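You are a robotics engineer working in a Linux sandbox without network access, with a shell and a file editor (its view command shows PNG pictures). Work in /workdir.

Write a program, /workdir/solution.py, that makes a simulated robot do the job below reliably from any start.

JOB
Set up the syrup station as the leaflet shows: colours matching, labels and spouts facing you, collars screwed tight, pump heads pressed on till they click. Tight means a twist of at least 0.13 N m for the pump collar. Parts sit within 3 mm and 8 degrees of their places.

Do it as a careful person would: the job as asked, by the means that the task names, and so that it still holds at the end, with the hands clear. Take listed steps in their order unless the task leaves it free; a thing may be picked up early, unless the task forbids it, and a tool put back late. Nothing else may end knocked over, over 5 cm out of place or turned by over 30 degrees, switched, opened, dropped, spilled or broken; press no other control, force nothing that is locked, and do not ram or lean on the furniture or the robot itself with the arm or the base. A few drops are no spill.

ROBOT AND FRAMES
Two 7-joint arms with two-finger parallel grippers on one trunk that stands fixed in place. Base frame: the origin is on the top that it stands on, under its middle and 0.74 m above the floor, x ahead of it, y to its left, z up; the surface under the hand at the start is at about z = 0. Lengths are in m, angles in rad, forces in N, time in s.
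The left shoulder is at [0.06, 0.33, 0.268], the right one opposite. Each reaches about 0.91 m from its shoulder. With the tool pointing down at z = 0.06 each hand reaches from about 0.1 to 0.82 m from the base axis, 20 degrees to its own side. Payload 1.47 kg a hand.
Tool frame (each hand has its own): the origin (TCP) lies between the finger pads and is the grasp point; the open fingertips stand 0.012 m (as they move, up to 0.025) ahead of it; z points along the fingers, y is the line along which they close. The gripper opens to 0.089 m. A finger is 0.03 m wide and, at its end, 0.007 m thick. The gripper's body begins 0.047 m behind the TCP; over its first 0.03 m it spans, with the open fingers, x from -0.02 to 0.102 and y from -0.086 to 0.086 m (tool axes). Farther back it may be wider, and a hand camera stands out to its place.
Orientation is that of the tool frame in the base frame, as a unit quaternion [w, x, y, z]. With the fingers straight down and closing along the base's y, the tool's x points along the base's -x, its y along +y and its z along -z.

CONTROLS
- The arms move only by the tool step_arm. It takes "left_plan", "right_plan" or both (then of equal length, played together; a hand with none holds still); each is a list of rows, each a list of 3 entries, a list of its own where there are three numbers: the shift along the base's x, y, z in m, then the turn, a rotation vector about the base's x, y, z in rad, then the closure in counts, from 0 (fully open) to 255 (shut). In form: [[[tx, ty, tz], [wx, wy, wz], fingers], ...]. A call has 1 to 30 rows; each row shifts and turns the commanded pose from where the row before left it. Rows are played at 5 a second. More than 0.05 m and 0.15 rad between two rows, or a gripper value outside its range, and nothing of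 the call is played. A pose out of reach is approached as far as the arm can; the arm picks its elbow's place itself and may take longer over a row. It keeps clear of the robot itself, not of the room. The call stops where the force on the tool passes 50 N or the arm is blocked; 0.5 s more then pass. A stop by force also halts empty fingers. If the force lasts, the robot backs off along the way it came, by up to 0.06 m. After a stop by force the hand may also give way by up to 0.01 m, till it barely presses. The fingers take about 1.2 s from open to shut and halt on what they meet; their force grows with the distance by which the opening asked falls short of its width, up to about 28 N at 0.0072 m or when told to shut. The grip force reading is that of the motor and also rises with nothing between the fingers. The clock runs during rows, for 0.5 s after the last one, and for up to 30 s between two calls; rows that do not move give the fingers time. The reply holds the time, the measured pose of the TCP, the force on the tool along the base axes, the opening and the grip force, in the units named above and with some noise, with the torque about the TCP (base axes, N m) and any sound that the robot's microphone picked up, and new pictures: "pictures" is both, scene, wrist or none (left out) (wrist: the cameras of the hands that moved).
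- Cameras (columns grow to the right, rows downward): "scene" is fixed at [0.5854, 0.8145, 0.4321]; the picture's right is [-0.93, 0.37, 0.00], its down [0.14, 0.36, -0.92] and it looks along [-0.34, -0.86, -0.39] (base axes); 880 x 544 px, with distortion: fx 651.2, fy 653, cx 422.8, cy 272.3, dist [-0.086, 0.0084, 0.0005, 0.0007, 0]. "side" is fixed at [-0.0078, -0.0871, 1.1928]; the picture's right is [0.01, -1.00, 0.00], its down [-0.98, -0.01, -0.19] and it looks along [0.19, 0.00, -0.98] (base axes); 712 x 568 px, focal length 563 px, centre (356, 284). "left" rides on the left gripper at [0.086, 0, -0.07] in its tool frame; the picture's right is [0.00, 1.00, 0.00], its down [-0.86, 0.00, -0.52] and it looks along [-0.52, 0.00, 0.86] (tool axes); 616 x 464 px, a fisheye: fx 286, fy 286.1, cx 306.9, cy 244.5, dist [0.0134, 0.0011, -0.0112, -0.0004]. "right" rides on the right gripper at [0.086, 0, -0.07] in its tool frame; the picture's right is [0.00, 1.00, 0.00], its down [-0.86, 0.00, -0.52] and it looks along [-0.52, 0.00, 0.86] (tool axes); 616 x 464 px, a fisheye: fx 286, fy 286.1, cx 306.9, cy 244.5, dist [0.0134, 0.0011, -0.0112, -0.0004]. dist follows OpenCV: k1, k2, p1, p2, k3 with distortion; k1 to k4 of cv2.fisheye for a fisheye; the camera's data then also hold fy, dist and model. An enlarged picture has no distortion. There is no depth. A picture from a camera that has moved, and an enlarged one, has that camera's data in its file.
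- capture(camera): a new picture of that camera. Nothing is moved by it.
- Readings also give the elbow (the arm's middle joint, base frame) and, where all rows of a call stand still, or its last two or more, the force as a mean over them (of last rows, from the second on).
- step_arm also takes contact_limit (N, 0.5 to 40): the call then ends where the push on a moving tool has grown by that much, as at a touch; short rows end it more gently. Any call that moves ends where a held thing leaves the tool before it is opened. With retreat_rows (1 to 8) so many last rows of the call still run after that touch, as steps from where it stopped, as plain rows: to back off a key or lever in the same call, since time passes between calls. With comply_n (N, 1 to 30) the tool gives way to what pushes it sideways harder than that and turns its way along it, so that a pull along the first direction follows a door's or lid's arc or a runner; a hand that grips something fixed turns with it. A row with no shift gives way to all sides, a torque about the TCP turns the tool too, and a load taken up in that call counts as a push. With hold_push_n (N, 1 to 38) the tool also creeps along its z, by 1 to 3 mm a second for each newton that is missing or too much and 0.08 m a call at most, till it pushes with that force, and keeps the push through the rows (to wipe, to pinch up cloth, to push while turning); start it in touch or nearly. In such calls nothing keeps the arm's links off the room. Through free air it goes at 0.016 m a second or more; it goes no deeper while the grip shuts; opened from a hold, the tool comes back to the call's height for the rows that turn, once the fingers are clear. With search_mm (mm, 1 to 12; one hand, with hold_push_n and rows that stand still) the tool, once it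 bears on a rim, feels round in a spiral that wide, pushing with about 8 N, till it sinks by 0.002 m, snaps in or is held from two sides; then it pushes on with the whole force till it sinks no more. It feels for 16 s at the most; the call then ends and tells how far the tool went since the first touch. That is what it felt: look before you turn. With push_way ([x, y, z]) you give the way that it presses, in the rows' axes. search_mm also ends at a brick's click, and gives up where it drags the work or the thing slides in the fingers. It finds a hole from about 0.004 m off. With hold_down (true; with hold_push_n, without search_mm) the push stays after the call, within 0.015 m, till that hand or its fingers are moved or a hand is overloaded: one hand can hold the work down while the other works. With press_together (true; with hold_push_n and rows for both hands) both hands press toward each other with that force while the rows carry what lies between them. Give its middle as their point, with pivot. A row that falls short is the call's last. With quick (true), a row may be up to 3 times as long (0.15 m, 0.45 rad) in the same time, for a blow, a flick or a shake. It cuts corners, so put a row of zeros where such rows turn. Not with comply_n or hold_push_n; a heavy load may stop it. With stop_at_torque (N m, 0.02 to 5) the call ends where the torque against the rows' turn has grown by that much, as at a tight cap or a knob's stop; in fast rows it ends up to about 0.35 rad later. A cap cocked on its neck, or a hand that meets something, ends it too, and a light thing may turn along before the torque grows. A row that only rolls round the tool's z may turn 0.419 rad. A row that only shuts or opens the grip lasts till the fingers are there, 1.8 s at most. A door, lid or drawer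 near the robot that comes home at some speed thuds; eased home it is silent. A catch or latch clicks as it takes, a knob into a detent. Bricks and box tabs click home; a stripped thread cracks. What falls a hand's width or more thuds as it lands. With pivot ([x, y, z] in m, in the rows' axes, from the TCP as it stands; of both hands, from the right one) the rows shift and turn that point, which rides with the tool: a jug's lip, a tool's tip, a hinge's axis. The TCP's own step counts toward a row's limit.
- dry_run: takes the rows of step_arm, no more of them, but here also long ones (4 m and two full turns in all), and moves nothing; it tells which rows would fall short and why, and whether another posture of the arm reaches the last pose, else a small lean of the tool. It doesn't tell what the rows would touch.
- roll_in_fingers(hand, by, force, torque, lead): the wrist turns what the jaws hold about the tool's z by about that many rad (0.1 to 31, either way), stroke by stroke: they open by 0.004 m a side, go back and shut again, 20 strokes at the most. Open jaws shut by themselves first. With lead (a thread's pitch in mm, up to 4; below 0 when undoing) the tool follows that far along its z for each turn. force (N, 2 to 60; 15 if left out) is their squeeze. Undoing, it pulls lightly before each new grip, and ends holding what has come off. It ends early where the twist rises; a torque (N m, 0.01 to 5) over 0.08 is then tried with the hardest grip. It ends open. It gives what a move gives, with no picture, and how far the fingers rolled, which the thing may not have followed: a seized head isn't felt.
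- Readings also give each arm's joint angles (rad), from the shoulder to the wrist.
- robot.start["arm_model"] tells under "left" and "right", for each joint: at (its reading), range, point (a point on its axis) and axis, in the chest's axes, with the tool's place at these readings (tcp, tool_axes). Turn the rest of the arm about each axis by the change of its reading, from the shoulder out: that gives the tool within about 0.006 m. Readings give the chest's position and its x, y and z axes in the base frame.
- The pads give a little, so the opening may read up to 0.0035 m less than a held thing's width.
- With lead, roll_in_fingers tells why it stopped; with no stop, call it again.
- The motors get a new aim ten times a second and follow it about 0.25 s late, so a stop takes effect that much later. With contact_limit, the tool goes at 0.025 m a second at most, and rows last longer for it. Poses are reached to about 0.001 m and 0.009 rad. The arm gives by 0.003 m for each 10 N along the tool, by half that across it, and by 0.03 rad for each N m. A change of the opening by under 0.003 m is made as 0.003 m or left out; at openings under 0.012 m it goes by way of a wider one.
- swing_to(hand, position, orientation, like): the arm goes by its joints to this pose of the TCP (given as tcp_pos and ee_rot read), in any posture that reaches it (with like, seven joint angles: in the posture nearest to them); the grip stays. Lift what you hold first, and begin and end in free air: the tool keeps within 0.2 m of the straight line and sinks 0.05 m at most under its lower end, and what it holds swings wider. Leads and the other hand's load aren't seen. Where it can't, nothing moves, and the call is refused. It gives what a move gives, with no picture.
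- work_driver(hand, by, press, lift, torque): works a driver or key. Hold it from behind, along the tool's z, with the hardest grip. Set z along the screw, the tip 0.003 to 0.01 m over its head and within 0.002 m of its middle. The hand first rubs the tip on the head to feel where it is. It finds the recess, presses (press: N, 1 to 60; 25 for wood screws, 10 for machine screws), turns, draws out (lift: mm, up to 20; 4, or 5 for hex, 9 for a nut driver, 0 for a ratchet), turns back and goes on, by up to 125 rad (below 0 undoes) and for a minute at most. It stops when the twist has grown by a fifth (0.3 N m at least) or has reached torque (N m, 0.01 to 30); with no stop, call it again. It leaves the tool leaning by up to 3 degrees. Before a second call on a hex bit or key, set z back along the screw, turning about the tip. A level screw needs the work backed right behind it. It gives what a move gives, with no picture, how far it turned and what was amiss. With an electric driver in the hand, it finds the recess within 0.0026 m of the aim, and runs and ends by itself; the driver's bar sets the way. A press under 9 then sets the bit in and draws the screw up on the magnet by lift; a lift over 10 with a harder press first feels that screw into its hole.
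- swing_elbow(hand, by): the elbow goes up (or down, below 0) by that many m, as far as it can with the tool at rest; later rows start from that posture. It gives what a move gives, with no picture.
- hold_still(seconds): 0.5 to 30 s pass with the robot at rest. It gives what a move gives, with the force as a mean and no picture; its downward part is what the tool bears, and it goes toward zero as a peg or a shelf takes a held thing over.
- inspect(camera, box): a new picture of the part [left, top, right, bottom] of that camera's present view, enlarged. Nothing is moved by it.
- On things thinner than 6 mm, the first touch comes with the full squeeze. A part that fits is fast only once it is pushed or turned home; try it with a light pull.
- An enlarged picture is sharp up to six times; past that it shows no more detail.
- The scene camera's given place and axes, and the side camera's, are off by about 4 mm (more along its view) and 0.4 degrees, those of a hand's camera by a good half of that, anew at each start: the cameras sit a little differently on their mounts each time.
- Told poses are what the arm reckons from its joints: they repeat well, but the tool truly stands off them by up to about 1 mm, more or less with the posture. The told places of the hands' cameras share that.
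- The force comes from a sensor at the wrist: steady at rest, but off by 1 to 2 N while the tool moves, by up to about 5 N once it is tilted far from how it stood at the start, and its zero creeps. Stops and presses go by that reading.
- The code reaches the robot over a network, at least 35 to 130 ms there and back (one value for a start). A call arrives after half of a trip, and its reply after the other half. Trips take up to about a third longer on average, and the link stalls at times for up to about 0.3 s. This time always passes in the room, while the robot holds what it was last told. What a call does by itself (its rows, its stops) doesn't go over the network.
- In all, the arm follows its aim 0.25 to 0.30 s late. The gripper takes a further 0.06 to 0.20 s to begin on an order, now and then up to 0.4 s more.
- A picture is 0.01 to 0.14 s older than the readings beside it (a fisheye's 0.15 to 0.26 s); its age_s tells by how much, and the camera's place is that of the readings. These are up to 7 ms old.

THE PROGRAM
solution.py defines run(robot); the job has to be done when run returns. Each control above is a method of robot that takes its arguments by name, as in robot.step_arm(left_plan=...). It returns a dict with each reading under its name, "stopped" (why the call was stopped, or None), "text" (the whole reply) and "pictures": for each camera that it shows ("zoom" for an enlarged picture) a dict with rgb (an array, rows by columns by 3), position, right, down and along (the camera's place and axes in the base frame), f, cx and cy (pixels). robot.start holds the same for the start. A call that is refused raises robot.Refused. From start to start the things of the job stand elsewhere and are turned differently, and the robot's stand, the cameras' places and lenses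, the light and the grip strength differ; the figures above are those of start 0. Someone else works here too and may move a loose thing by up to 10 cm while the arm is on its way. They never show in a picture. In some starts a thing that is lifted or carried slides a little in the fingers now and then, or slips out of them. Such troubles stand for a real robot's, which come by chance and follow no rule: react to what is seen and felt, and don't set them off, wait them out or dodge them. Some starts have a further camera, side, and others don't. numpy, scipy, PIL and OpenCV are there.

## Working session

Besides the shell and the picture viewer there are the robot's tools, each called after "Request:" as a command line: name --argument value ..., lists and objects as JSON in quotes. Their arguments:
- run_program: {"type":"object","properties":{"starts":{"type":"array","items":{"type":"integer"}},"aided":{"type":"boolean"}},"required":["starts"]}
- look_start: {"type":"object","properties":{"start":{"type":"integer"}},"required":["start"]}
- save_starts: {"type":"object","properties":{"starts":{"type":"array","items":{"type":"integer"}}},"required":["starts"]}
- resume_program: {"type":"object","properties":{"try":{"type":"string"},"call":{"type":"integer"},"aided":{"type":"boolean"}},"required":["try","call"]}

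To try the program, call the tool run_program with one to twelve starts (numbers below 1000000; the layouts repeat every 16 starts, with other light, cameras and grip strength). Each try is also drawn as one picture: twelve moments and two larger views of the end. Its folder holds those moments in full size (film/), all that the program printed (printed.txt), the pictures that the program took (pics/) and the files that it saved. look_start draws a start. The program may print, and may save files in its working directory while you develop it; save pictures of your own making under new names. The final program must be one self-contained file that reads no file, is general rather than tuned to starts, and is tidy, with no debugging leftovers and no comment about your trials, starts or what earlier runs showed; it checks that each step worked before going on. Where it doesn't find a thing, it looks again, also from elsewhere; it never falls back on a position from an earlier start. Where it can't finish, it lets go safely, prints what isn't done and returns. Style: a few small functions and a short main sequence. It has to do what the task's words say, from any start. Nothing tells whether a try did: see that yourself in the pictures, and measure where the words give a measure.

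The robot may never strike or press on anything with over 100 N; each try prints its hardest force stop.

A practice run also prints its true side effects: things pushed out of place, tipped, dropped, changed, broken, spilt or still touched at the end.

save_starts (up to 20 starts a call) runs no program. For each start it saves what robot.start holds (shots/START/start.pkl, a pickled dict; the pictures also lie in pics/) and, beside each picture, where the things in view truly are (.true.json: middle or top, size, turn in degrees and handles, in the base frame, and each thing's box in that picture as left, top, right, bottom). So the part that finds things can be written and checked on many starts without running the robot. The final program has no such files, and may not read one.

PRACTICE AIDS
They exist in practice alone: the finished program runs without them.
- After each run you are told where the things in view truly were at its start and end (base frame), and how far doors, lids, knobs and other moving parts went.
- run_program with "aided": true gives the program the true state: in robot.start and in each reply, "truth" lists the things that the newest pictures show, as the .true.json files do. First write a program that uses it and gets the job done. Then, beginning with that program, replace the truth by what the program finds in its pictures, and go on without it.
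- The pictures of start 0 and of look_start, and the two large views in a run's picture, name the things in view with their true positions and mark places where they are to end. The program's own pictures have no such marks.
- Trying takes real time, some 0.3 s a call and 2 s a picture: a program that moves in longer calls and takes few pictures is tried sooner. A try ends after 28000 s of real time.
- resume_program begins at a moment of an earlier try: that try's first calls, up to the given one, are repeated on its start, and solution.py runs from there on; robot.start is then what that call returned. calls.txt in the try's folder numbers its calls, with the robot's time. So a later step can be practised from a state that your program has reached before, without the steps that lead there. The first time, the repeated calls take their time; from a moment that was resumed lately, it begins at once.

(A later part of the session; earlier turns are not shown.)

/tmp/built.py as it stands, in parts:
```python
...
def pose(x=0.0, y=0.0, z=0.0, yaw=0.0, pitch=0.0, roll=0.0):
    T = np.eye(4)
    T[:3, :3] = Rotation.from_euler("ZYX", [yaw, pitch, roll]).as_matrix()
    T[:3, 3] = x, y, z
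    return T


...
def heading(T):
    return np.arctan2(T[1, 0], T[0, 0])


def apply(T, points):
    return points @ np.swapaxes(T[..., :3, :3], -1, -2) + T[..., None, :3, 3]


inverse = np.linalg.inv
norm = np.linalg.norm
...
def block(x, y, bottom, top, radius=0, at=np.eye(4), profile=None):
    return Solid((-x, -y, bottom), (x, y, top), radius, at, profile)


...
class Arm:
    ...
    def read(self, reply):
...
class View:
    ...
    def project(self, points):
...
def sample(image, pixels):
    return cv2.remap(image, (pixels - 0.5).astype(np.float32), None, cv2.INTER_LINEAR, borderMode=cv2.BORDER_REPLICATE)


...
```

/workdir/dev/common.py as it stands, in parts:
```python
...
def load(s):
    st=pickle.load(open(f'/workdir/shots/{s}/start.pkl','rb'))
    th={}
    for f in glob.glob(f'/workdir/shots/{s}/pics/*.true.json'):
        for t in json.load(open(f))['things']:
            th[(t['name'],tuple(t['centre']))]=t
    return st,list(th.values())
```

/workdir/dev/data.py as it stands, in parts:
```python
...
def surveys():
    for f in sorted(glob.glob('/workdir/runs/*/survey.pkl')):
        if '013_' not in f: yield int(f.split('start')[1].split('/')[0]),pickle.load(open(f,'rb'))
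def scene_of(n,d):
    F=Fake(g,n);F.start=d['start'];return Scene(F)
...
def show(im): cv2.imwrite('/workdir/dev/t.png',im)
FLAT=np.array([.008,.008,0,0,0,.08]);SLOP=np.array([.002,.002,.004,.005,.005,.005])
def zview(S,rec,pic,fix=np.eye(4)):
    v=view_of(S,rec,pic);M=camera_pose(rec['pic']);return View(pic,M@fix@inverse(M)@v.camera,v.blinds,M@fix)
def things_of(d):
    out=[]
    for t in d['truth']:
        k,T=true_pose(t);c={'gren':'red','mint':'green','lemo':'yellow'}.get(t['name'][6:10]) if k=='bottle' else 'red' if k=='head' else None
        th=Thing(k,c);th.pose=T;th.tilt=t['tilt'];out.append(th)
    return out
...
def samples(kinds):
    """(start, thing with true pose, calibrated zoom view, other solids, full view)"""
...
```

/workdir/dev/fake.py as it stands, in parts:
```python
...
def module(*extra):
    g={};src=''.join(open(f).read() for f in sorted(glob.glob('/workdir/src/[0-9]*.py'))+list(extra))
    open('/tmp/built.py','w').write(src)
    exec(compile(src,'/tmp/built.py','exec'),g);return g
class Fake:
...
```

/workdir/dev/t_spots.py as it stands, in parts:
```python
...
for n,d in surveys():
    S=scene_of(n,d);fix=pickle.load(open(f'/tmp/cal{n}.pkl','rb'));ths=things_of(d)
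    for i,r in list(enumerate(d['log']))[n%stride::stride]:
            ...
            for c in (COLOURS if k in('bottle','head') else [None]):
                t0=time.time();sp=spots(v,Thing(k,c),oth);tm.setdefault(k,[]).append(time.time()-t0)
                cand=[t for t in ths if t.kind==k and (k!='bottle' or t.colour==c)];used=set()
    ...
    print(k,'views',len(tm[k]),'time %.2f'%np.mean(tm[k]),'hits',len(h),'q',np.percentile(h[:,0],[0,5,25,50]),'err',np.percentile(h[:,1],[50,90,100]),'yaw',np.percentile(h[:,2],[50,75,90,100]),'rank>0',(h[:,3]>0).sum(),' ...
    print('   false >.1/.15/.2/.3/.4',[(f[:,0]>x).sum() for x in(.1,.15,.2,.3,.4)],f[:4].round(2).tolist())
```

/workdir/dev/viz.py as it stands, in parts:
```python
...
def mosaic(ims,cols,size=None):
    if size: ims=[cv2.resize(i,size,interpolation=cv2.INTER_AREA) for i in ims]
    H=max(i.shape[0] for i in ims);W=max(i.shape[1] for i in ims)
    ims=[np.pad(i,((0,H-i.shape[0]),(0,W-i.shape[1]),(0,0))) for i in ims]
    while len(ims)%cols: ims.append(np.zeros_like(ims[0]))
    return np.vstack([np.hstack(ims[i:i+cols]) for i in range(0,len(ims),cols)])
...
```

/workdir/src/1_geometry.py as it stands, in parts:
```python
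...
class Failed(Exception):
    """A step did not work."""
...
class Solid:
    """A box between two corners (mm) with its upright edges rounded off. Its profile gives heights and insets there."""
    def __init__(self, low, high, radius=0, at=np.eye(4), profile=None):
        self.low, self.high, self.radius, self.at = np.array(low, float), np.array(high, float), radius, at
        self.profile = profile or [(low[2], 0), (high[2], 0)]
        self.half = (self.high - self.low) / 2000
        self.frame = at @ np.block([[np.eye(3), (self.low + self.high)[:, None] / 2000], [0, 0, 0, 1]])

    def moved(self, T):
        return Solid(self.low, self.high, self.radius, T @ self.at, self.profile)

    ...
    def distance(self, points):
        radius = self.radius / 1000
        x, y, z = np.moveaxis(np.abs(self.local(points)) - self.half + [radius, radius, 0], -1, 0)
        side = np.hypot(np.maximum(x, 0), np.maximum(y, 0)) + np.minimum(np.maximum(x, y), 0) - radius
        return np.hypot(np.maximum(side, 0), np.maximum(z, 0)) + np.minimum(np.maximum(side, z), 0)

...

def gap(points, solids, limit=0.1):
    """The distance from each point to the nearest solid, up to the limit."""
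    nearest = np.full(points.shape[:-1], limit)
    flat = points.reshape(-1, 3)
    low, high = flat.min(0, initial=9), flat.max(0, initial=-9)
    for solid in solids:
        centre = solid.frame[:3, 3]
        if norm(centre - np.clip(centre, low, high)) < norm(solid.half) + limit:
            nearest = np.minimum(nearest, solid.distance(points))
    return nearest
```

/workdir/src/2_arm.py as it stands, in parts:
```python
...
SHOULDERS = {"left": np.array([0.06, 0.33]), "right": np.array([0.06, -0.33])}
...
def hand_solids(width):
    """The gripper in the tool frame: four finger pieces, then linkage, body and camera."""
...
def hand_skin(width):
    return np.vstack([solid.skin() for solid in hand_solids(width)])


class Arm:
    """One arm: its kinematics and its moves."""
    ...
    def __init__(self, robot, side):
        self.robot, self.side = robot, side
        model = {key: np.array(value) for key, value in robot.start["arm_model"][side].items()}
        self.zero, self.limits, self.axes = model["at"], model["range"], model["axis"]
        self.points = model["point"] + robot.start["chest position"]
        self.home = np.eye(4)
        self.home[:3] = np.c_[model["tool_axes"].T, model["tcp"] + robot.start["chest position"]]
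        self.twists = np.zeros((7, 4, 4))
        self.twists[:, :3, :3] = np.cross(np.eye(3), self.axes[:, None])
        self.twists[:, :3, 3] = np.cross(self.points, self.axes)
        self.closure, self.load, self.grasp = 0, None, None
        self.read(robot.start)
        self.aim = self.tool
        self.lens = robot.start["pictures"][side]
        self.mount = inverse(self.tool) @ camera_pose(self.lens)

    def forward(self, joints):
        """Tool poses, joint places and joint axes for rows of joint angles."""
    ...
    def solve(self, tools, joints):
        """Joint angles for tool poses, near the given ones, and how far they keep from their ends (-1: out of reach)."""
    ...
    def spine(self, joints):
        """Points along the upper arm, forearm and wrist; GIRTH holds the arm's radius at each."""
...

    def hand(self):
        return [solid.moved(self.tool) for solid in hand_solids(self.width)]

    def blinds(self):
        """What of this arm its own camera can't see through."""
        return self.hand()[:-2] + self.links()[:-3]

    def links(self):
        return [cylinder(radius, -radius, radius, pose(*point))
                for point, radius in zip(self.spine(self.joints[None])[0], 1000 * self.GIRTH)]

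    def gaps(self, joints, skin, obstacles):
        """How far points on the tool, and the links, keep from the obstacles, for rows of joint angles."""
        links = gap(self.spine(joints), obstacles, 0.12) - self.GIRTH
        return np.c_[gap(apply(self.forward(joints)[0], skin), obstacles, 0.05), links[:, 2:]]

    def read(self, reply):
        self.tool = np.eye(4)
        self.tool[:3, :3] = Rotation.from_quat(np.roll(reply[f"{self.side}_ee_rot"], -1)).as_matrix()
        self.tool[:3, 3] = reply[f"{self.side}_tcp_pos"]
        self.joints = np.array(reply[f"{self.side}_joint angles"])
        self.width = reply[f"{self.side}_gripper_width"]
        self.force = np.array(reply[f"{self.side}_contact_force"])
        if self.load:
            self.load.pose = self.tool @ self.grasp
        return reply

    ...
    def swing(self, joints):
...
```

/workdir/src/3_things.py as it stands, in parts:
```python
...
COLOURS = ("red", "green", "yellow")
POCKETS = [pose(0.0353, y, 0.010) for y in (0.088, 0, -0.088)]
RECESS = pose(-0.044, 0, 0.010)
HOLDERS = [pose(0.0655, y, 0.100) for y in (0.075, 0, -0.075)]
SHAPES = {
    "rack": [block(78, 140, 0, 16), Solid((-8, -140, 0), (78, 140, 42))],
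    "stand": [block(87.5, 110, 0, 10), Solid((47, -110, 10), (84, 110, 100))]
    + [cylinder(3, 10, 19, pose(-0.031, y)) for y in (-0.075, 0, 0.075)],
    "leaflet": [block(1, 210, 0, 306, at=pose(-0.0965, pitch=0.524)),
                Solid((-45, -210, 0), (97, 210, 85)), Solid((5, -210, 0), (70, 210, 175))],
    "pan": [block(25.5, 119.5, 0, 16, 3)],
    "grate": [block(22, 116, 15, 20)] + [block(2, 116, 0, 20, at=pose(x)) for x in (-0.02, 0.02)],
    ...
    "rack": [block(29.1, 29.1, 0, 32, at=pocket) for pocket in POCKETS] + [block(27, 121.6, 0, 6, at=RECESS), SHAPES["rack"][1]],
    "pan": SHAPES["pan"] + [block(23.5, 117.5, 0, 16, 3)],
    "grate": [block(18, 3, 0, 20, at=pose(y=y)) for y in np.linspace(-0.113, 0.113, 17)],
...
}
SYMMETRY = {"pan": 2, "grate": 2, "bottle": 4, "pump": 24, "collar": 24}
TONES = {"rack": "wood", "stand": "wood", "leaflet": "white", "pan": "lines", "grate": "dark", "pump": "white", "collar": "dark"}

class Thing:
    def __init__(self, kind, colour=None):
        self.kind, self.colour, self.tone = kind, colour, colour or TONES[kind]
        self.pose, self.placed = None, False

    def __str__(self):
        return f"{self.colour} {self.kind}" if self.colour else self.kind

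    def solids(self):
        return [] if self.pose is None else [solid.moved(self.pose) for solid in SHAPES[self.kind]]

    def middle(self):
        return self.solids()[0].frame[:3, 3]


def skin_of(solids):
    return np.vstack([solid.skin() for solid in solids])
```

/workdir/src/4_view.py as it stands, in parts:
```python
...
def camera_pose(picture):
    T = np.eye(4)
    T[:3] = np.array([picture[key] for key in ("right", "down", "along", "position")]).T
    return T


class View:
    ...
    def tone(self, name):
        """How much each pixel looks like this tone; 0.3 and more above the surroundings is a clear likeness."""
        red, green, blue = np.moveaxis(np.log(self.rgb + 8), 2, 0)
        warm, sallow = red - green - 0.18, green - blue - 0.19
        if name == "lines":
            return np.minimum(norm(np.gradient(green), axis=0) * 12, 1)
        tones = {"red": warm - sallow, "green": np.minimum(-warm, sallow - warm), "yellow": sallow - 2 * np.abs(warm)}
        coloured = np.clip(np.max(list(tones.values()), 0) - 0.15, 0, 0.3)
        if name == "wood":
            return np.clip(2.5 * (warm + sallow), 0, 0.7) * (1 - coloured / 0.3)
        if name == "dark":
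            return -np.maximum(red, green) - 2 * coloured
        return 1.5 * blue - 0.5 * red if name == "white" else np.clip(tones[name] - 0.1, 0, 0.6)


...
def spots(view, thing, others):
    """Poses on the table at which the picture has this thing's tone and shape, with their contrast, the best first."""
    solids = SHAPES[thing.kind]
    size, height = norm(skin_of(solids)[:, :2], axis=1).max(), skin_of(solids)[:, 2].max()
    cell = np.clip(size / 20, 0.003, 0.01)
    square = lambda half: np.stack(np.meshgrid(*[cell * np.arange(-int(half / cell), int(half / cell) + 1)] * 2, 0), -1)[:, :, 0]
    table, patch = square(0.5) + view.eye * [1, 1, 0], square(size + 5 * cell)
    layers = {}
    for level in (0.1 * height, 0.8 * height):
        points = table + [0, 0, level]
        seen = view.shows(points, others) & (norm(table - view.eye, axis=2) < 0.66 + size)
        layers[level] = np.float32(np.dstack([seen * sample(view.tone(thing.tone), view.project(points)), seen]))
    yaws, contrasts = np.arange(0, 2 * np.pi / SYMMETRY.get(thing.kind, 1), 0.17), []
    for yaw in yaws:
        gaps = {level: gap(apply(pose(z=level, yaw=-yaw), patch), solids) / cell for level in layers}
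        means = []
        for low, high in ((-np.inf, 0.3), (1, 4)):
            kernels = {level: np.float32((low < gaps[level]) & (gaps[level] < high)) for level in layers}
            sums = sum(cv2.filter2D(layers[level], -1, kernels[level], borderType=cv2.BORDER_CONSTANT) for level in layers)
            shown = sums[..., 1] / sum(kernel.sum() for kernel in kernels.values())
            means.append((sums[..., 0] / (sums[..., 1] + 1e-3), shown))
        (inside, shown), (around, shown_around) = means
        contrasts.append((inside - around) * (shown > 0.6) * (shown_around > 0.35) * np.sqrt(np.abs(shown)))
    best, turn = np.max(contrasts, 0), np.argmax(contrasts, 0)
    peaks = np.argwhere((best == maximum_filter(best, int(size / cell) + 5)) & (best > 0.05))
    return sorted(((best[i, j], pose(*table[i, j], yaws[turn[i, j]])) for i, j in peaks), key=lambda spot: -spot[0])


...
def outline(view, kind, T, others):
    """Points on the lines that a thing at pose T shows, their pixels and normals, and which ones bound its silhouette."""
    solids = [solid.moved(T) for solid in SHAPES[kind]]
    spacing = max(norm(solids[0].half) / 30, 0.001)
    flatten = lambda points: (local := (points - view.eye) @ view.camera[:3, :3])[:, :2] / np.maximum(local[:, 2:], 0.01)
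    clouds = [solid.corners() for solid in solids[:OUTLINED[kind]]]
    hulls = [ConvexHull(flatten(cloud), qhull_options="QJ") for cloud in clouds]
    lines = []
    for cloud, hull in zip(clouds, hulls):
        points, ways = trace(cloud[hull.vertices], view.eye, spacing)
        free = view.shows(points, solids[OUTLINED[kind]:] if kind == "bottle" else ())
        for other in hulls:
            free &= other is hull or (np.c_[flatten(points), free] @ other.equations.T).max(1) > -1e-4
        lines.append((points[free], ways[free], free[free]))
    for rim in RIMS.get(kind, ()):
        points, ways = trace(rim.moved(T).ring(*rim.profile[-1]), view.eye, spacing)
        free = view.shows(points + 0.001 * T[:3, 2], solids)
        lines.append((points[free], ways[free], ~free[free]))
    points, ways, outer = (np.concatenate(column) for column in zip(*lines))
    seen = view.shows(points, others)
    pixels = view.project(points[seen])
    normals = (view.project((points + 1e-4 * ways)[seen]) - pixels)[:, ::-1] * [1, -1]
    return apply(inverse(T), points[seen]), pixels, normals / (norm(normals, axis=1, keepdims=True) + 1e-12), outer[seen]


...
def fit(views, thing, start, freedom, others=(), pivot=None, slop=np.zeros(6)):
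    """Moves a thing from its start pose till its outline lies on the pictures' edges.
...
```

View /workdir/dev/t.png

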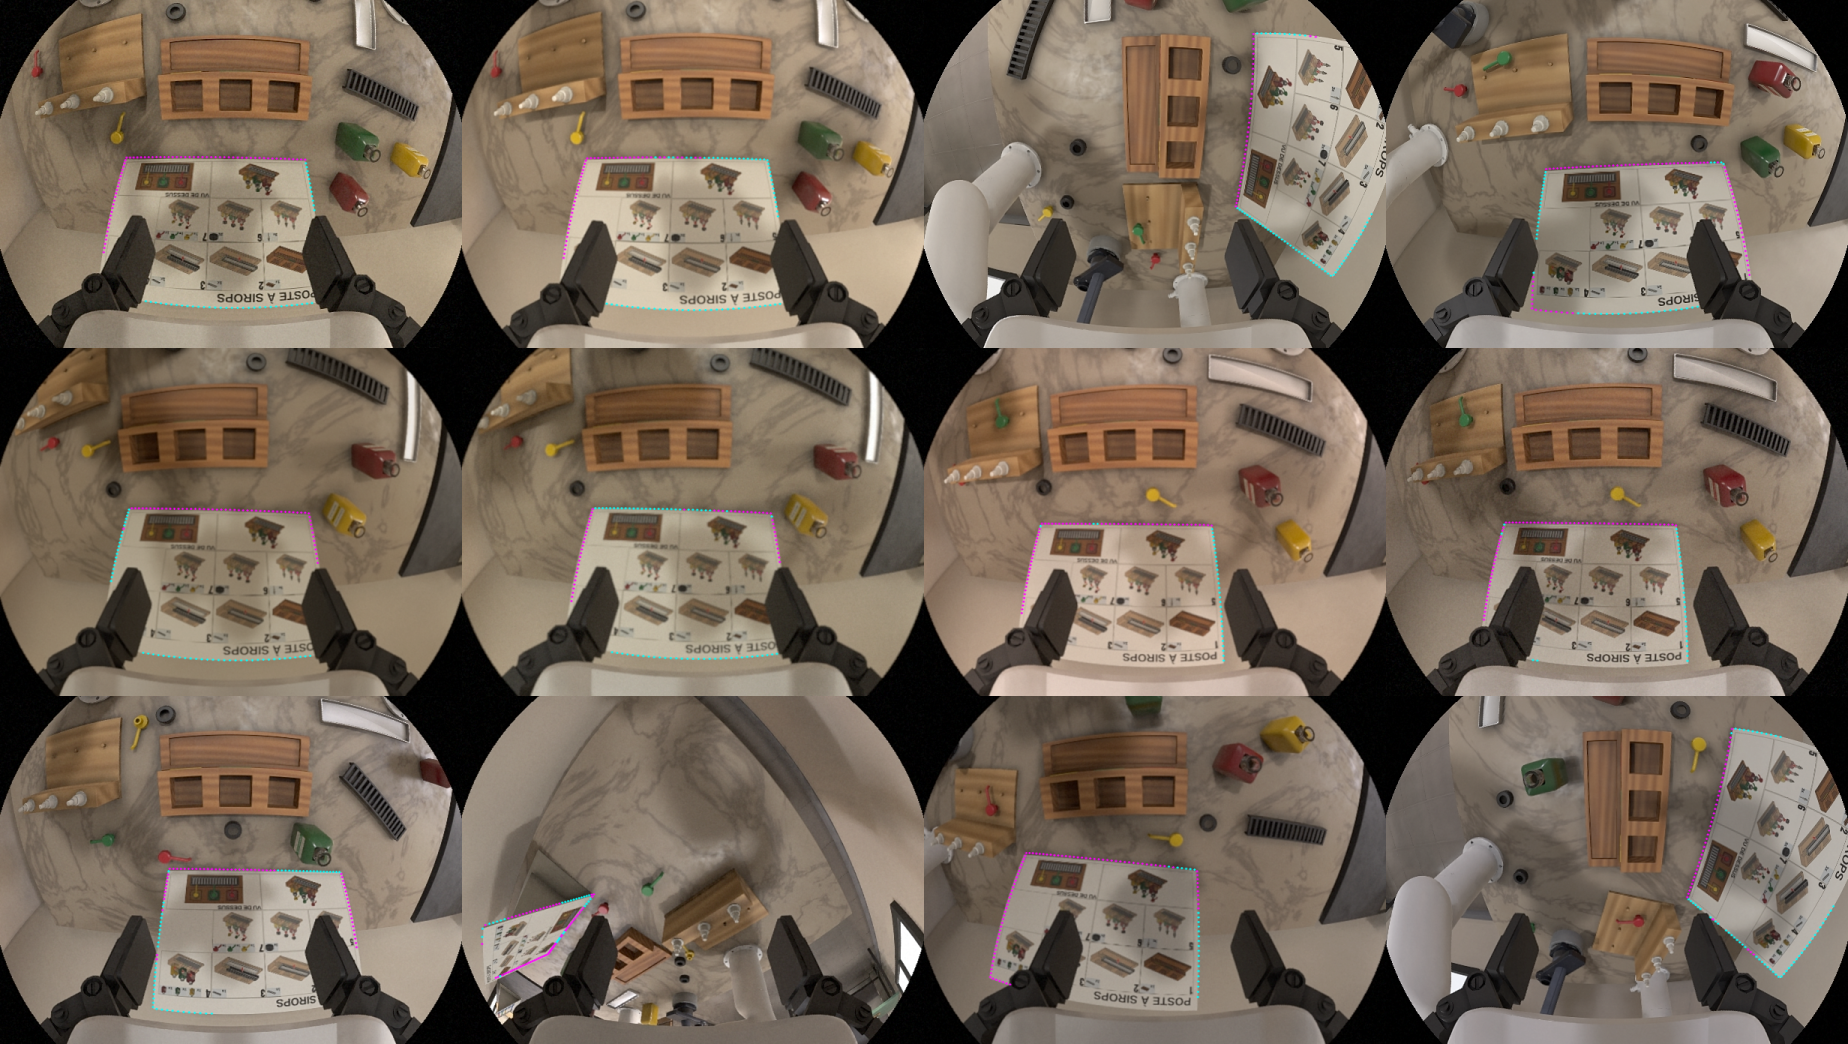

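```bash
cd /workdir; export OMP_NUM_THREADS=1 OPENBLAS_NUM_THREADS=1; python - <<'E'
s=open('src/3_things.py').read()
s=s.replace('''"pan": [block(25.5, 119.5, 0, 16, 3)],''','''"pan": [block(1, 119.5, 0, 16, at=pose(x)) for x in (-0.0245, 0.0245)]
    + [block(25.5, 1, 0, 16, at=pose(y=y)) for y in (-0.1185, 0.1185)] ,''').replace('] ,','],')
s=s.replace('''"pan": SHAPES["pan"] + [block(23.5, 117.5, 0, 16, 3)],''','''"pan": [block(25.5, 119.5, 0, 16, 3), block(23.5, 117.5, 0, 16, 3)],''')
open('src/3_things.py','w').write(s)
s=open('src/4_view.py').read()
s=s.replace("return np.minimum(norm(np.gradient(green), axis=0) * 12, 1)","return cv2.GaussianBlur(np.minimum(norm(np.gradient(green), axis=0) * 15, 1), (0, 0), 1)")
open('src/4_view.py','w').write(s)
E
cd dev; sed -i 's/^                t0=time.time();sp=spots(v,Thing(k,c),oth);/                t0=time.time();sp=spots(v,Thing(k,c),oth);sp=[(q,T) for q,T in sp if (np.abs((inverse(rk)@T)[:2,3]-[-.02,0])<[.36,.6]).all()];/; s/ths=things_of(d)$/ths=things_of(d);rk=[t for t in ths if t.kind=="rack"][0].pose/; s/\[(f\[:,0\]>x).sum() for/[int((f[:,0]>x).sum()) for/' t_spots.py
(python t_spots.py pan,grate,collar 1 > /tmp/a.txt 2>&1) & cat > t_leaf.py <<'E'
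from data import *
def go():
  out=[]
  for n,d in surveys():
    S=scene_of(n,d);fix=pickle.load(open(f'/tmp/cal{n}.pkl','rb'));ths=things_of(d)
    lf=[t for t in ths if t.kind=='leaflet'][0];rack=[t for t in ths if t.kind=='rack'][0]
    for side in('left','right'):
        vs=[zview(S,r,r['pic'],fix[side]) for r in d['log'] if r['side']==side and r['tag']=='cal']
        T=rack.pose@pose(.29,np.random.uniform(-.04,.04))
        for k in(1,.3): T,q,_=fit(vs,lf,T,k*np.array([.04,.08,0,0,0,.1]))
        E=inverse(lf.pose)@T;out.append([*E[:2,3]*1e3,np.degrees(heading(E)),q])
  return np.array(out)
print(go())
for x0,z0,z1,w in((-.0965,4,306,210),(-.0965,8,306,210),(-.0965,8,304,208),(-.0965,4,302,209)):
    SHAPES['leaflet'][0]=block(1,w,z0,z1,at=pose(x0,pitch=.524));r=go();print(x0,z0,z1,w,r.mean(0),r.std(0))
E
python t_leaf.py; wait; cat /tmp/a.txt
```

```text
[[ 1.978 -4.677  0.293  0.878]
 [ 3.661 -5.509  0.124  0.89 ]
 [ 2.633 -5.661  0.092  0.82 ]
 [ 2.912 -3.342  0.339  0.8  ]
 [ 1.37  -3.888 -0.31   0.9  ]
 [ 2.804 -2.464  0.013  0.939]
 [ 3.117  1.739 -0.108  0.763]
 [ 3.363  2.689 -0.024  0.769]
 [ 3.001 -2.467  0.413  0.906]
 [ 2.661 -2.501  0.635  0.901]
 [ 3.089 -6.619  0.416  0.823]
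 [ 2.907 -3.345  0.472  0.839]
 [ 3.346 -1.302  0.059  0.725]
 [ 4.132 -3.07   0.01   0.909]
 [ 3.236  4.766 -0.139  0.767]
 [ 3.057  4.188 -0.443  0.811]]
-0.0965 4 306 210 [-7.66   0.555  0.533  0.823] [26.474  5.967  1.755  0.153]
-0.0965 8 306 210 [-4.51  -0.175  0.126  0.856] [0.614 0.863 0.348 0.073]
-0.0965 8 304 208 [-4.678 -0.928  0.107  0.711] [0.622 1.889 0.354 0.066]
-0.0965 4 302 209 [-0.803 -0.954  0.114  0.7  ] [0.575 2.808 0.321 0.058]
pan views 112 time 0.22 hits 47 q [0.185 0.216 0.291 0.388] err [ 3.301  6.033 17.396] yaw [2.481 4.403 5.337 5.74 ] rank>0 10 miss []
   false >.1/.15/.2/.3/.4 [934, 451, 171, 16, 5] [[0.44, 23.0, 8.0, 0.33, 0.25], [0.42, 26.0, 9.0, 0.21, 0.45], [0.42, 21.0, 0.0, 0.75, 0.37], [0.42, 26.0, 7.0, 0.21, 0.44]]
grate views 112 time 0.23 hits 55 q [0.336 0.482 0.537 0.601] err [ 4.761  9.019 35.084] yaw [3.364 3.415 4.415 6.74 ] rank>0 0 miss []
   false >.1/.15/.2/.3/.4 [499, 316, 138, 5, 1] [[0.46, 21.0, 13.0, 0.22, -0.19], [0.36, 20.0, 6.0, 0.3, 0.19], [0.35, 17.0, 12.0, 0.25, -0.11], [0.33, 26.0, 13.0, 0.32, -0.17]]
collar views 112 time 0.19 hits 173 q [0.09  0.338 0.595 0.674] err [ 1.884 10.823 23.566] yaw [4. 6. 6. 7.] rank>0 92 miss []
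   false >.1/.15/.2/.3/.4 [2320, 1118, 578, 108, 21] [[0.72, 21.0, 4.0, -0.08, -0.07], [0.72, 21.0, 6.0, -0.09, -0.07], [0.65, 21.0, 10.0, -0.2, 0.03], [0.65, 17.0, 10.0, -0.2, 0.03]]
```

```bash
cd /workdir/dev; export OMP_NUM_THREADS=1 OPENBLAS_NUM_THREADS=1; python - <<'E'
from data import *
out=[]
for n,d in surveys():
    S=scene_of(n,d);fix=pickle.load(open(f'/tmp/cal{n}.pkl','rb'));ths=things_of(d);rack=[t for t in ths if t.kind=='rack'][0]
    vs=[zview(S,r,z[2],fix[r['side']]) for r in d['log'] for z in r['zooms'] if z[0]=='rack']
    v=min(vs,key=lambda v:apply(inverse(rack.pose),v.eye[None])[0,0])
    ys=np.arange(.15,-.15,-.0005);zs=np.arange(.05,.005,-.0005)
    P=np.stack(np.broadcast_arrays(-.008,ys[None],zs[:,None]),-1);im=sample(v.rgb,v.project(apply(rack.pose,P)))
    out.append(np.clip(255*(im[:,:,::-1]/255)**.7,0,255).astype(np.uint8))
bt=[]
for n,th,v,oth,_ in samples(['bottle']):
    T=fit([v],th,th.pose,FLAT*.3,oth)[0]
    if apply(inverse(T),v.eye[None])[0,0]<-.13 and len(bt)<6:
        ys=np.arange(.033,-.033,-.00033);zs=np.arange(.1,0,-.00033)
        P=np.stack(np.broadcast_arrays(-.028,ys[None],zs[:,None]),-1);im=sample(v.rgb,v.project(apply(T,P)));im=np.clip(255*(im[:,:,::-1]/255)**.7,0,255).astype(np.uint8)[:300,:200].copy()
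        for z in range(10,100,10): cv2.putText(im,f'-{z}',(0,int((100-z)/.33)+4),0,.35,(0,255,255))
        bt.append(im)
show(np.vstack([mosaic(out,2)[:,:1200],mosaic(bt,6)[:,:1200]]))
print(S.arms[0].limits)
E
grep -n "roll_in" ../runs/010_start14/calls.txt; grep -n -i -A6 "roll" ../runs/010_start14/printed.txt | head -40
```

```text
[[-3.054  3.054]
 [-2.025  2.059]
 [-3.054  3.054]
 [-0.052  3.159]
 [-3.054  3.054]
 [-1.658  3.107]
 [-3.054  3.054]]
131:131 278.2 s roll_in_fingers
133:133 291.4 s roll_in_fingers
23:fly r [0.3469 0.2505 0.1485] err 0.0 mm 0.000 [0.9, 0.72, 0.32, 1.28, -0.23, 1.19, 0.5] F [ 0.   0.1 -0.6] w 0.0533 fingers rolled: 12.374 | strokes: 7 | stopped: the twist at the wrist rose to the torque asked for
24:61.79999999999998 {'stopped': 'the twist at the wrist rose to the torque asked for', 'time': 278.2, 'stops so far': '1, the hardest at 63 N', 'fingers rolled': 12.374, 'strokes': 7, 'pictures': {}}
25-   T small grenadine bottle [0.348, 0.338, 0.071] -90.0 0 [0.01, 0.132] {}
26-   T small mint bottle [0.348, 0.249, 0.071] -89.0 0 [0.01, 0.132] {}
27-   T small lemon bottle [0.348, 0.161, 0.071] -90.0 0 [0.01, 0.132] {}
28-   T pump collar [0.463, 0.233, 0.009] 97.0 0 [0.0, 0.017] {}
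29-   T pump collar [0.108, 0.216, 0.009] 105.0 0 [0.0, 0.017] {}
30-   T pump collar [0.348, 0.249, 0.129] -137.0 0 [0.121, 0.138] {}
31:fly r [0.3467 0.2504 0.1488] err 0.0 mm 0.000 [0.92, 0.71, 0.29, 1.28, -0.21, 1.18, 0.65] F [-0.1  0.2  0. ] w 0.054 fingers rolled: 0.035 | strokes: 2 | stopped: the twist at the wrist rose to the torque asked for
32:13.199999999999989 {'stopped': 'the twist at the wrist rose to the torque asked for', 'time': 291.4, 'stops so far': '1, the hardest at 63 N', 'fingers rolled': 0.035, 'strokes': 2, 'pictures': {}}
33-   T small grenadine bottle [0.348, 0.338, 0.071] -90.0 0 [0.01, 0.132] {}
34-   T small mint bottle [0.347, 0.25, 0.071] -89.0 0 [0.01, 0.132] {}
35-   T small lemon bottle [0.348, 0.161, 0.071] -90.0 0 [0.01, 0.132] {}
36-   T pump collar [0.463, 0.233, 0.009] 97.0 0 [0.0, 0.017] {}
37-   T pump collar [0.108, 0.216, 0.009] 105.0 0 [0.0, 0.017] {}
38-   T pump collar [0.347, 0.25, 0.129] -134.0 0 [0.121, 0.138] {}
```

View /workdir/dev/t.png

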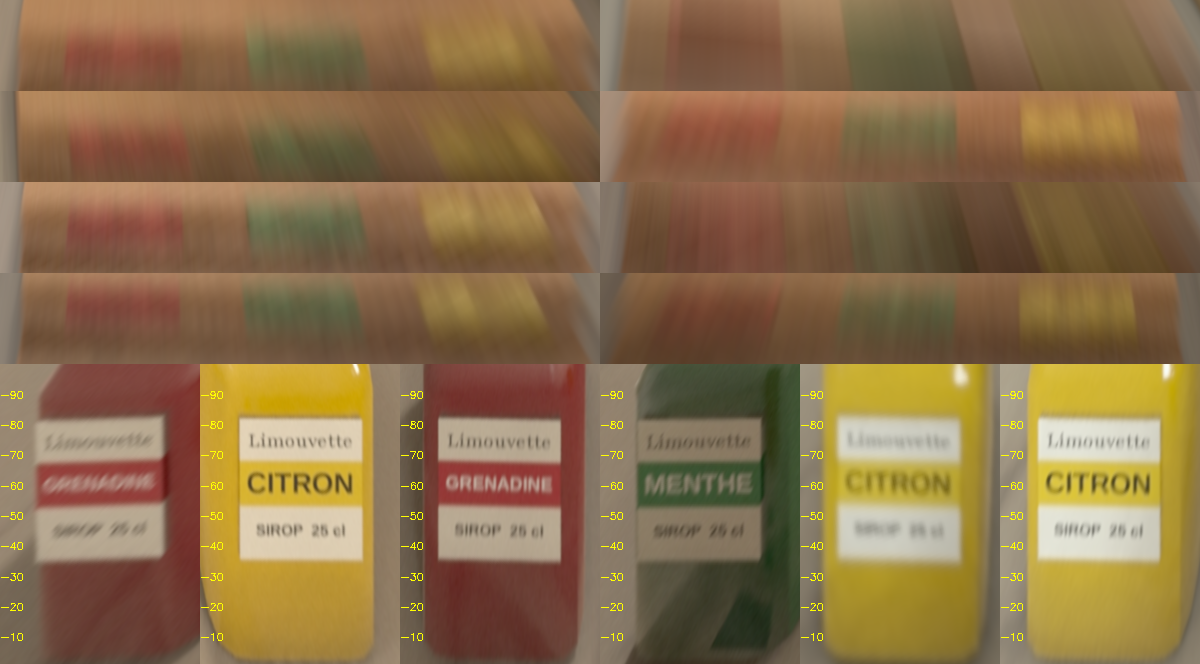

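```bash
cd /workdir
python - <<'E'
s=open('src/3_things.py').read()
s=s.replace("block(1, 210, 0, 306, at=pose(-0.0965, pitch=0.524))","block(1, 210, 8, 306, at=pose(-0.101, pitch=0.524))").replace("Solid((-45, -210, 0), (97, 210, 85)), Solid((5, -210, 0), (70, 210, 175))","Solid((-50, -210, 0), (97, 210, 85)), Solid((2, -210, 0), (70, 210, 175))")
a=s.index('class Thing:')
s=s[:a]+'''class Thing:
    """A thing of the job. A part belongs at the pose seat in the frame of its base."""

    def __init__(self, kind, base=None, seat=None, colour=None):
        self.kind, self.base, self.seat, self.colour = kind, base, seat, colour
        self.tone = colour or TONES[kind]
        self.pose, self.found, self.placed, self.done = None, False, False, False
        self.labels = []  # the turns of a bottle's frame by which its label may come to the front

    def __str__(self):
        return f"{self.colour} {self.kind}" if self.colour else self.kind

    def solids(self):
        return [] if self.pose is None else [solid.moved(self.pose) for solid in SHAPES[self.kind]]

    def skin(self):
        return apply(self.pose, skin_of(self.kind))

    def goal(self):
        return self.base.pose @ self.seat

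    def upright(self):
        return self.pose[2, 2] > 0.7


@cache
def skin_of(kind):
    return np.vstack([solid.skin() for solid in SHAPES[kind]])


def turns(kind):
    """The turns about its upright axis that leave a part the same."""
    count = 1 if kind == "bottle" else SYMMETRY.get(kind, 1)
    return [pose(yaw=yaw) for yaw in np.arange(count) * 2 * np.pi / count]


'''
s=s.replace('"pump": 24, "collar": 24}','"pump": 12, "collar": 12}')
open('src/3_things.py','w').write(s)

s=open('src/4_view.py').read()
s=s.replace("norm(skin_of(solids)[:, :2], axis=1).max(), skin_of(solids)[:, 2].max()","norm(skin_of(thing.kind)[:, :2], axis=1).max(), skin_of(thing.kind)[:, 2].max()")
s=s.replace("np.arange(0, 2 * np.pi / SYMMETRY.get(thing.kind, 1), 0.17)","np.arange(0, 2 * np.pi / SYMMETRY.get(thing.kind, 1) - 0.1, 0.2)")
s=s.replace("spacing = max(norm(solids[0].half) / 30, 0.001)","spacing = max(norm(solids[0].half) / 30, 0.001)")
open('src/4_view.py','w').write(s.rstrip('\n')+'\n\n\n')

s=open('src/1_geometry.py').read()
s=s.replace('''def gap(points, solids, limit=0.1):''','''def gap(points, solids, limit=0.15):''')
open('src/1_geometry.py','w').write(s.rstrip('\n')+'\n\n\n')

s=open('src/2_arm.py').read()
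s=s.replace('''        self.mount = inverse(self.tool) @ camera_pose(self.lens)
''','''        self.mount = inverse(self.tool) @ camera_pose(self.lens)
        self.mount_error = np.eye(4)
''')
a=s.index('    def hand(self):');b=s.index('    def read(self')
s=s[:a]+'''    def hand(self):
        return [solid.moved(self.tool) for solid in hand_solids(self.width)]

    def links(self, joints):
        return [block(radius, radius, -radius, radius, radius, pose(*point))
                for point, radius in zip(self.spine(joints[None])[0], 1000 * self.GIRTH)]

    def link_gaps(self, joints, obstacles):
        """How far the links keep from each obstacle, for rows of joint angles."""
        return gaps(self.spine(joints)[:, 2:], obstacles, self.GIRTH[2:])

    def gaps(self, joints, skin, obstacles):
        """How far the links and these points on the tool keep from each obstacle, for rows of joint angles."""
        return np.minimum(gaps(apply(self.forward(joints)[0], skin), obstacles), self.link_gaps(joints, obstacles))

'''+s[b:]
open('src/2_arm.py','w').write(s.rstrip('\n')+'\n\n\n')
s=open('src/1_geometry.py').read()
a=s.index('def gap(')
s=s[:a]+'''def gaps(clouds, solids, radii=0.0):
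    """How far each cloud of points (or balls) keeps from each solid: a row for each cloud, 0.05 m at most."""
    low, high = clouds.min(1) - np.max(radii), clouds.max(1) + np.max(radii)
    table = np.full((len(clouds), len(solids)), 0.05)
    for column, solid in zip(table.T, solids):
        near = solid.distance((low + high) / 2) < norm(high - low, axis=1) / 2 + 0.05
        if near.any():
            column[near] = (solid.distance(clouds[near]) - radii).min(1)
    return np.minimum(table, 0.05)


def gap(points, solids):
    """The distance from each point to the nearest solid."""
    return np.min([solid.distance(points) for solid in solids], 0)


'''
s=s.replace('''    T = np.eye(4)
    T[:3, :3] = Rotation.from_euler("ZYX", [yaw, pitch, roll]).as_matrix()
''','''    T = np.eye(4)
    if yaw or pitch or roll:
        T[:3, :3] = Rotation.from_euler("ZYX", [yaw, pitch, roll]).as_matrix()
''')
s=s.replace("self.frame = at @ np.block([[np.eye(3), (self.low + self.high)[:, None] / 2000], [0, 0, 0, 1]])","self.frame = at @ pose(*(self.low + self.high) / 2000)")
open('src/1_geometry.py','w').write(s)
E
git -C /workdir status >/dev/null 2>&1 || (git init -q . && printf 'runs/\nshots/\nstart0/\npics/\n*.png\n__pycache__\n' > .gitignore)
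mv src/6_scene.py src/5_scene.py; cat > src/5_scene.py <<'E'
# ---------------------------------------------------------------- the room and the ways through it

TABLE = block(2000, 2000, -200, 0)
WALLS = [Solid((430, -2000, 0), (900, 2000, 2000)),
         Solid((-2000, 870, 0), (900, 1400, 2000)), Solid((-2000, -1400, 0), (900, -870, 2000))]
WORK_AREA = Solid((-370, -600, -1000), (330, 600, 1000))
VIEW_HEIGHT = 0.36


class Scene:
    """What is known of the room: the two arms and the things of the job."""

    def __init__(self, robot):
        self.robot = robot
        self.arms = [Arm(robot, side) for side in SHOULDERS]
        self.rack, self.stand, self.leaflet = Thing("rack"), Thing("stand"), Thing("leaflet")
        pan = Thing("pan", self.rack, RECESS)
        grate = Thing("grate", pan, pose(z=0.004))
        bottles = [Thing("bottle", self.rack, pocket, colour) for pocket, colour in zip(POCKETS, COLOURS)]
        self.pumps = [Thing("pump", bottle, pose(z=0.122)) for bottle in bottles]
        collars = [Thing("collar", pump, pose(z=-0.005)) for pump in self.pumps]
        heads = [Thing("head", pump, pose(z=0.037), colour) for pump, colour in zip(self.pumps, COLOURS)]
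        self.steps = [[pan], [grate], bottles, self.pumps, collars, heads]
        self.things = [self.rack, self.stand, self.leaflet, *bottles, grate, pan, *self.pumps, *heads, *collars]
        self.barred = []

    def other(self, arm):
        return self.arms[arm is self.arms[0]]

    def holder(self, thing):
        return next((arm for arm in self.arms if arm.load is thing), None)

    def update(self, thing, T):
        """Notes where a thing is. What stands in it goes along."""
        shift = None if thing.pose is None else T @ inverse(thing.pose)
        thing.pose, thing.found = T, True
        for rider in self.things:
            if rider.base is thing and rider.placed:
                self.update(rider, shift @ rider.pose)
        if thing is self.stand:
            for pump, holder in zip(self.pumps, HOLDERS):
                if shift is None or pump.found and not pump.placed and not self.holder(pump):
                    self.update(pump, T @ holder if shift is None else shift @ pump.pose)

    def solids(self, but=()):
        return [solid for thing in self.things if thing.found and thing not in but for solid in thing.solids()]

    def fixtures(self):
        """The table, the robot's trunk, and the bounds that the arms keep within: narrow ones till the rack is found."""
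        frames = [pose(0.2, y) for y in (-0.25, 0.25)] if self.rack.pose is None else [self.rack.pose]
        return [TABLE, *TRUNK, *(wall.moved(frame) for frame in frames for wall in WALLS)]

    def body(self, arm):
        return arm.hand() + arm.links(arm.joints)

    def free_height(self):
        """The height above which nothing on the table is in the way, apart from the leaflet."""
        tops = [thing.skin()[:, 2].max() for thing in self.things if thing.placed]
        return max([0.14, *tops]) + 0.025


def outer_skin(arm):
    """Points on the hand and on what it holds, in the tool frame."""
    held = [apply(arm.grasp, skin_of(arm.load.kind))] if arm.load else []
    return np.vstack([hand_skin(round(arm.width, 3))] + held)


def routes(arm, goal):
    """Lists of joint angles that lead to the goal, the shortest first: straight, or rising and folding in to turn."""
    yield [goal]
    ends = np.array([arm.joints, goal])
    ways = []
    for radius, height, roll in product((1.0, 0.35, 0.21), (0.0, 0.36, 0.5), (None, *ends[:, 6], -2.2, 2.2)):
        seeds = ends.copy()
        seeds[:, 6] = ends[:, 6] if roll is None else roll
        tools = arm.forward(seeds)[0]
        reach = tools[:, :2, 3] - SHOULDERS[arm.side]
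        tools[:, :2, 3] -= reach * np.maximum(0, 1 - radius / norm(reach, axis=1, keepdims=True))
        tools[:, 2, 3] = np.maximum(tools[:, 2, 3] + 0.06, height)
        stops, slack = arm.solve(tools, seeds)
        ways += [[*stops[used], goal] for used in ([0], [1], [0, 1]) if slack[used].min() > 0.02]
    yield from sorted(ways, key=lambda way: norm(np.diff([ends[0], *way], axis=0) * [3, 3, 1, 3, 1, 1, 1], axis=1).sum())


def subdivide(way, step):
    return np.vstack([np.linspace(a, b, int(np.abs((b - a) * [1, 1, 1, 1, 1, 1, 0.4]).max() / step) + 2)[1:]
                      for a, b in pairwise(way)])


def travel(scene, arm, goal):
    """Takes the arm through free air to these joint angles, an open bottle upright. Tells whether it found a way."""
    floor = block(2000, 2000, 0, 1000 * scene.free_height() - 25 if scene.leaflet.found else 270)
    obstacles = [floor, *scene.fixtures(), *scene.solids([arm.load]), *scene.body(scene.other(arm))]
    skin, refusals = outer_skin(arm)[::3], 0
    here, there = arm.gaps(np.array([arm.joints, goal]), skin, obstacles)
    margins = np.minimum(np.minimum(here, there), 0.025) - 0.005
    for way in routes(arm, goal) if there[1:].min() > 0 else ():
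        samples = subdivide([arm.joints, *way], 0.04)
        if arm.load and arm.load.kind == "bottle" and (arm.forward(samples)[0] @ arm.grasp)[:, 2, 2].min() < 0.95:
            continue
        if all((arm.gaps(samples[first::4], skin, obstacles) > margins).all() for first in (0, 2, 1, 3)[:len(samples) // 4 * 4]):
            try:
                for joints in subdivide([arm.joints, *way], 1.3):
                    arm.swing(joints)
                return True
            except scene.robot.Refused:
                refusals += 1
                if refusals == 3:
                    break
    return False


def park(scene, arm):
    """Holds the hand high and out to its own side, with the upper arm upright."""
    postures = np.array([[-angle, 0, 0, 0.85, 0, 2.45, 1.9] for angle in np.radians([90, 60, 30, 0])])
    free = postures[arm.gaps(postures, outer_skin(arm), scene.fixtures()).min(1) > 0.025]
    if not any(norm(joints - arm.joints) < 0.3 for joints in free) and not any(travel(scene, arm, joints) for joints in free):
        raise Failed(f"the {arm.side} arm can't make room")


E
sed -i 's/^PLUGS = \(.*\)$/PLUGS = \1\nTRUNK = MAST + COLUMNS + PLUGS/' src/2_arm.py
python - <<'E'
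import sys;sys.path.insert(0,'dev')
from fake import *
g=module();F=Fake(g,0)
np.set_printoptions(precision=3,suppress=True)
for k,a in F.arms.items(): print(k,a.axes[0],a.forward(np.array([[-1.57,0,0,.85,0,2.45,1.9]]))[0][0][:3,3])
E
```

```text
left [ 0.  0. -1.] [0.06  0.625 0.59 ]
right [0. 0. 1.] [ 0.06  -0.625  0.59 ]bash: git: command not found
```

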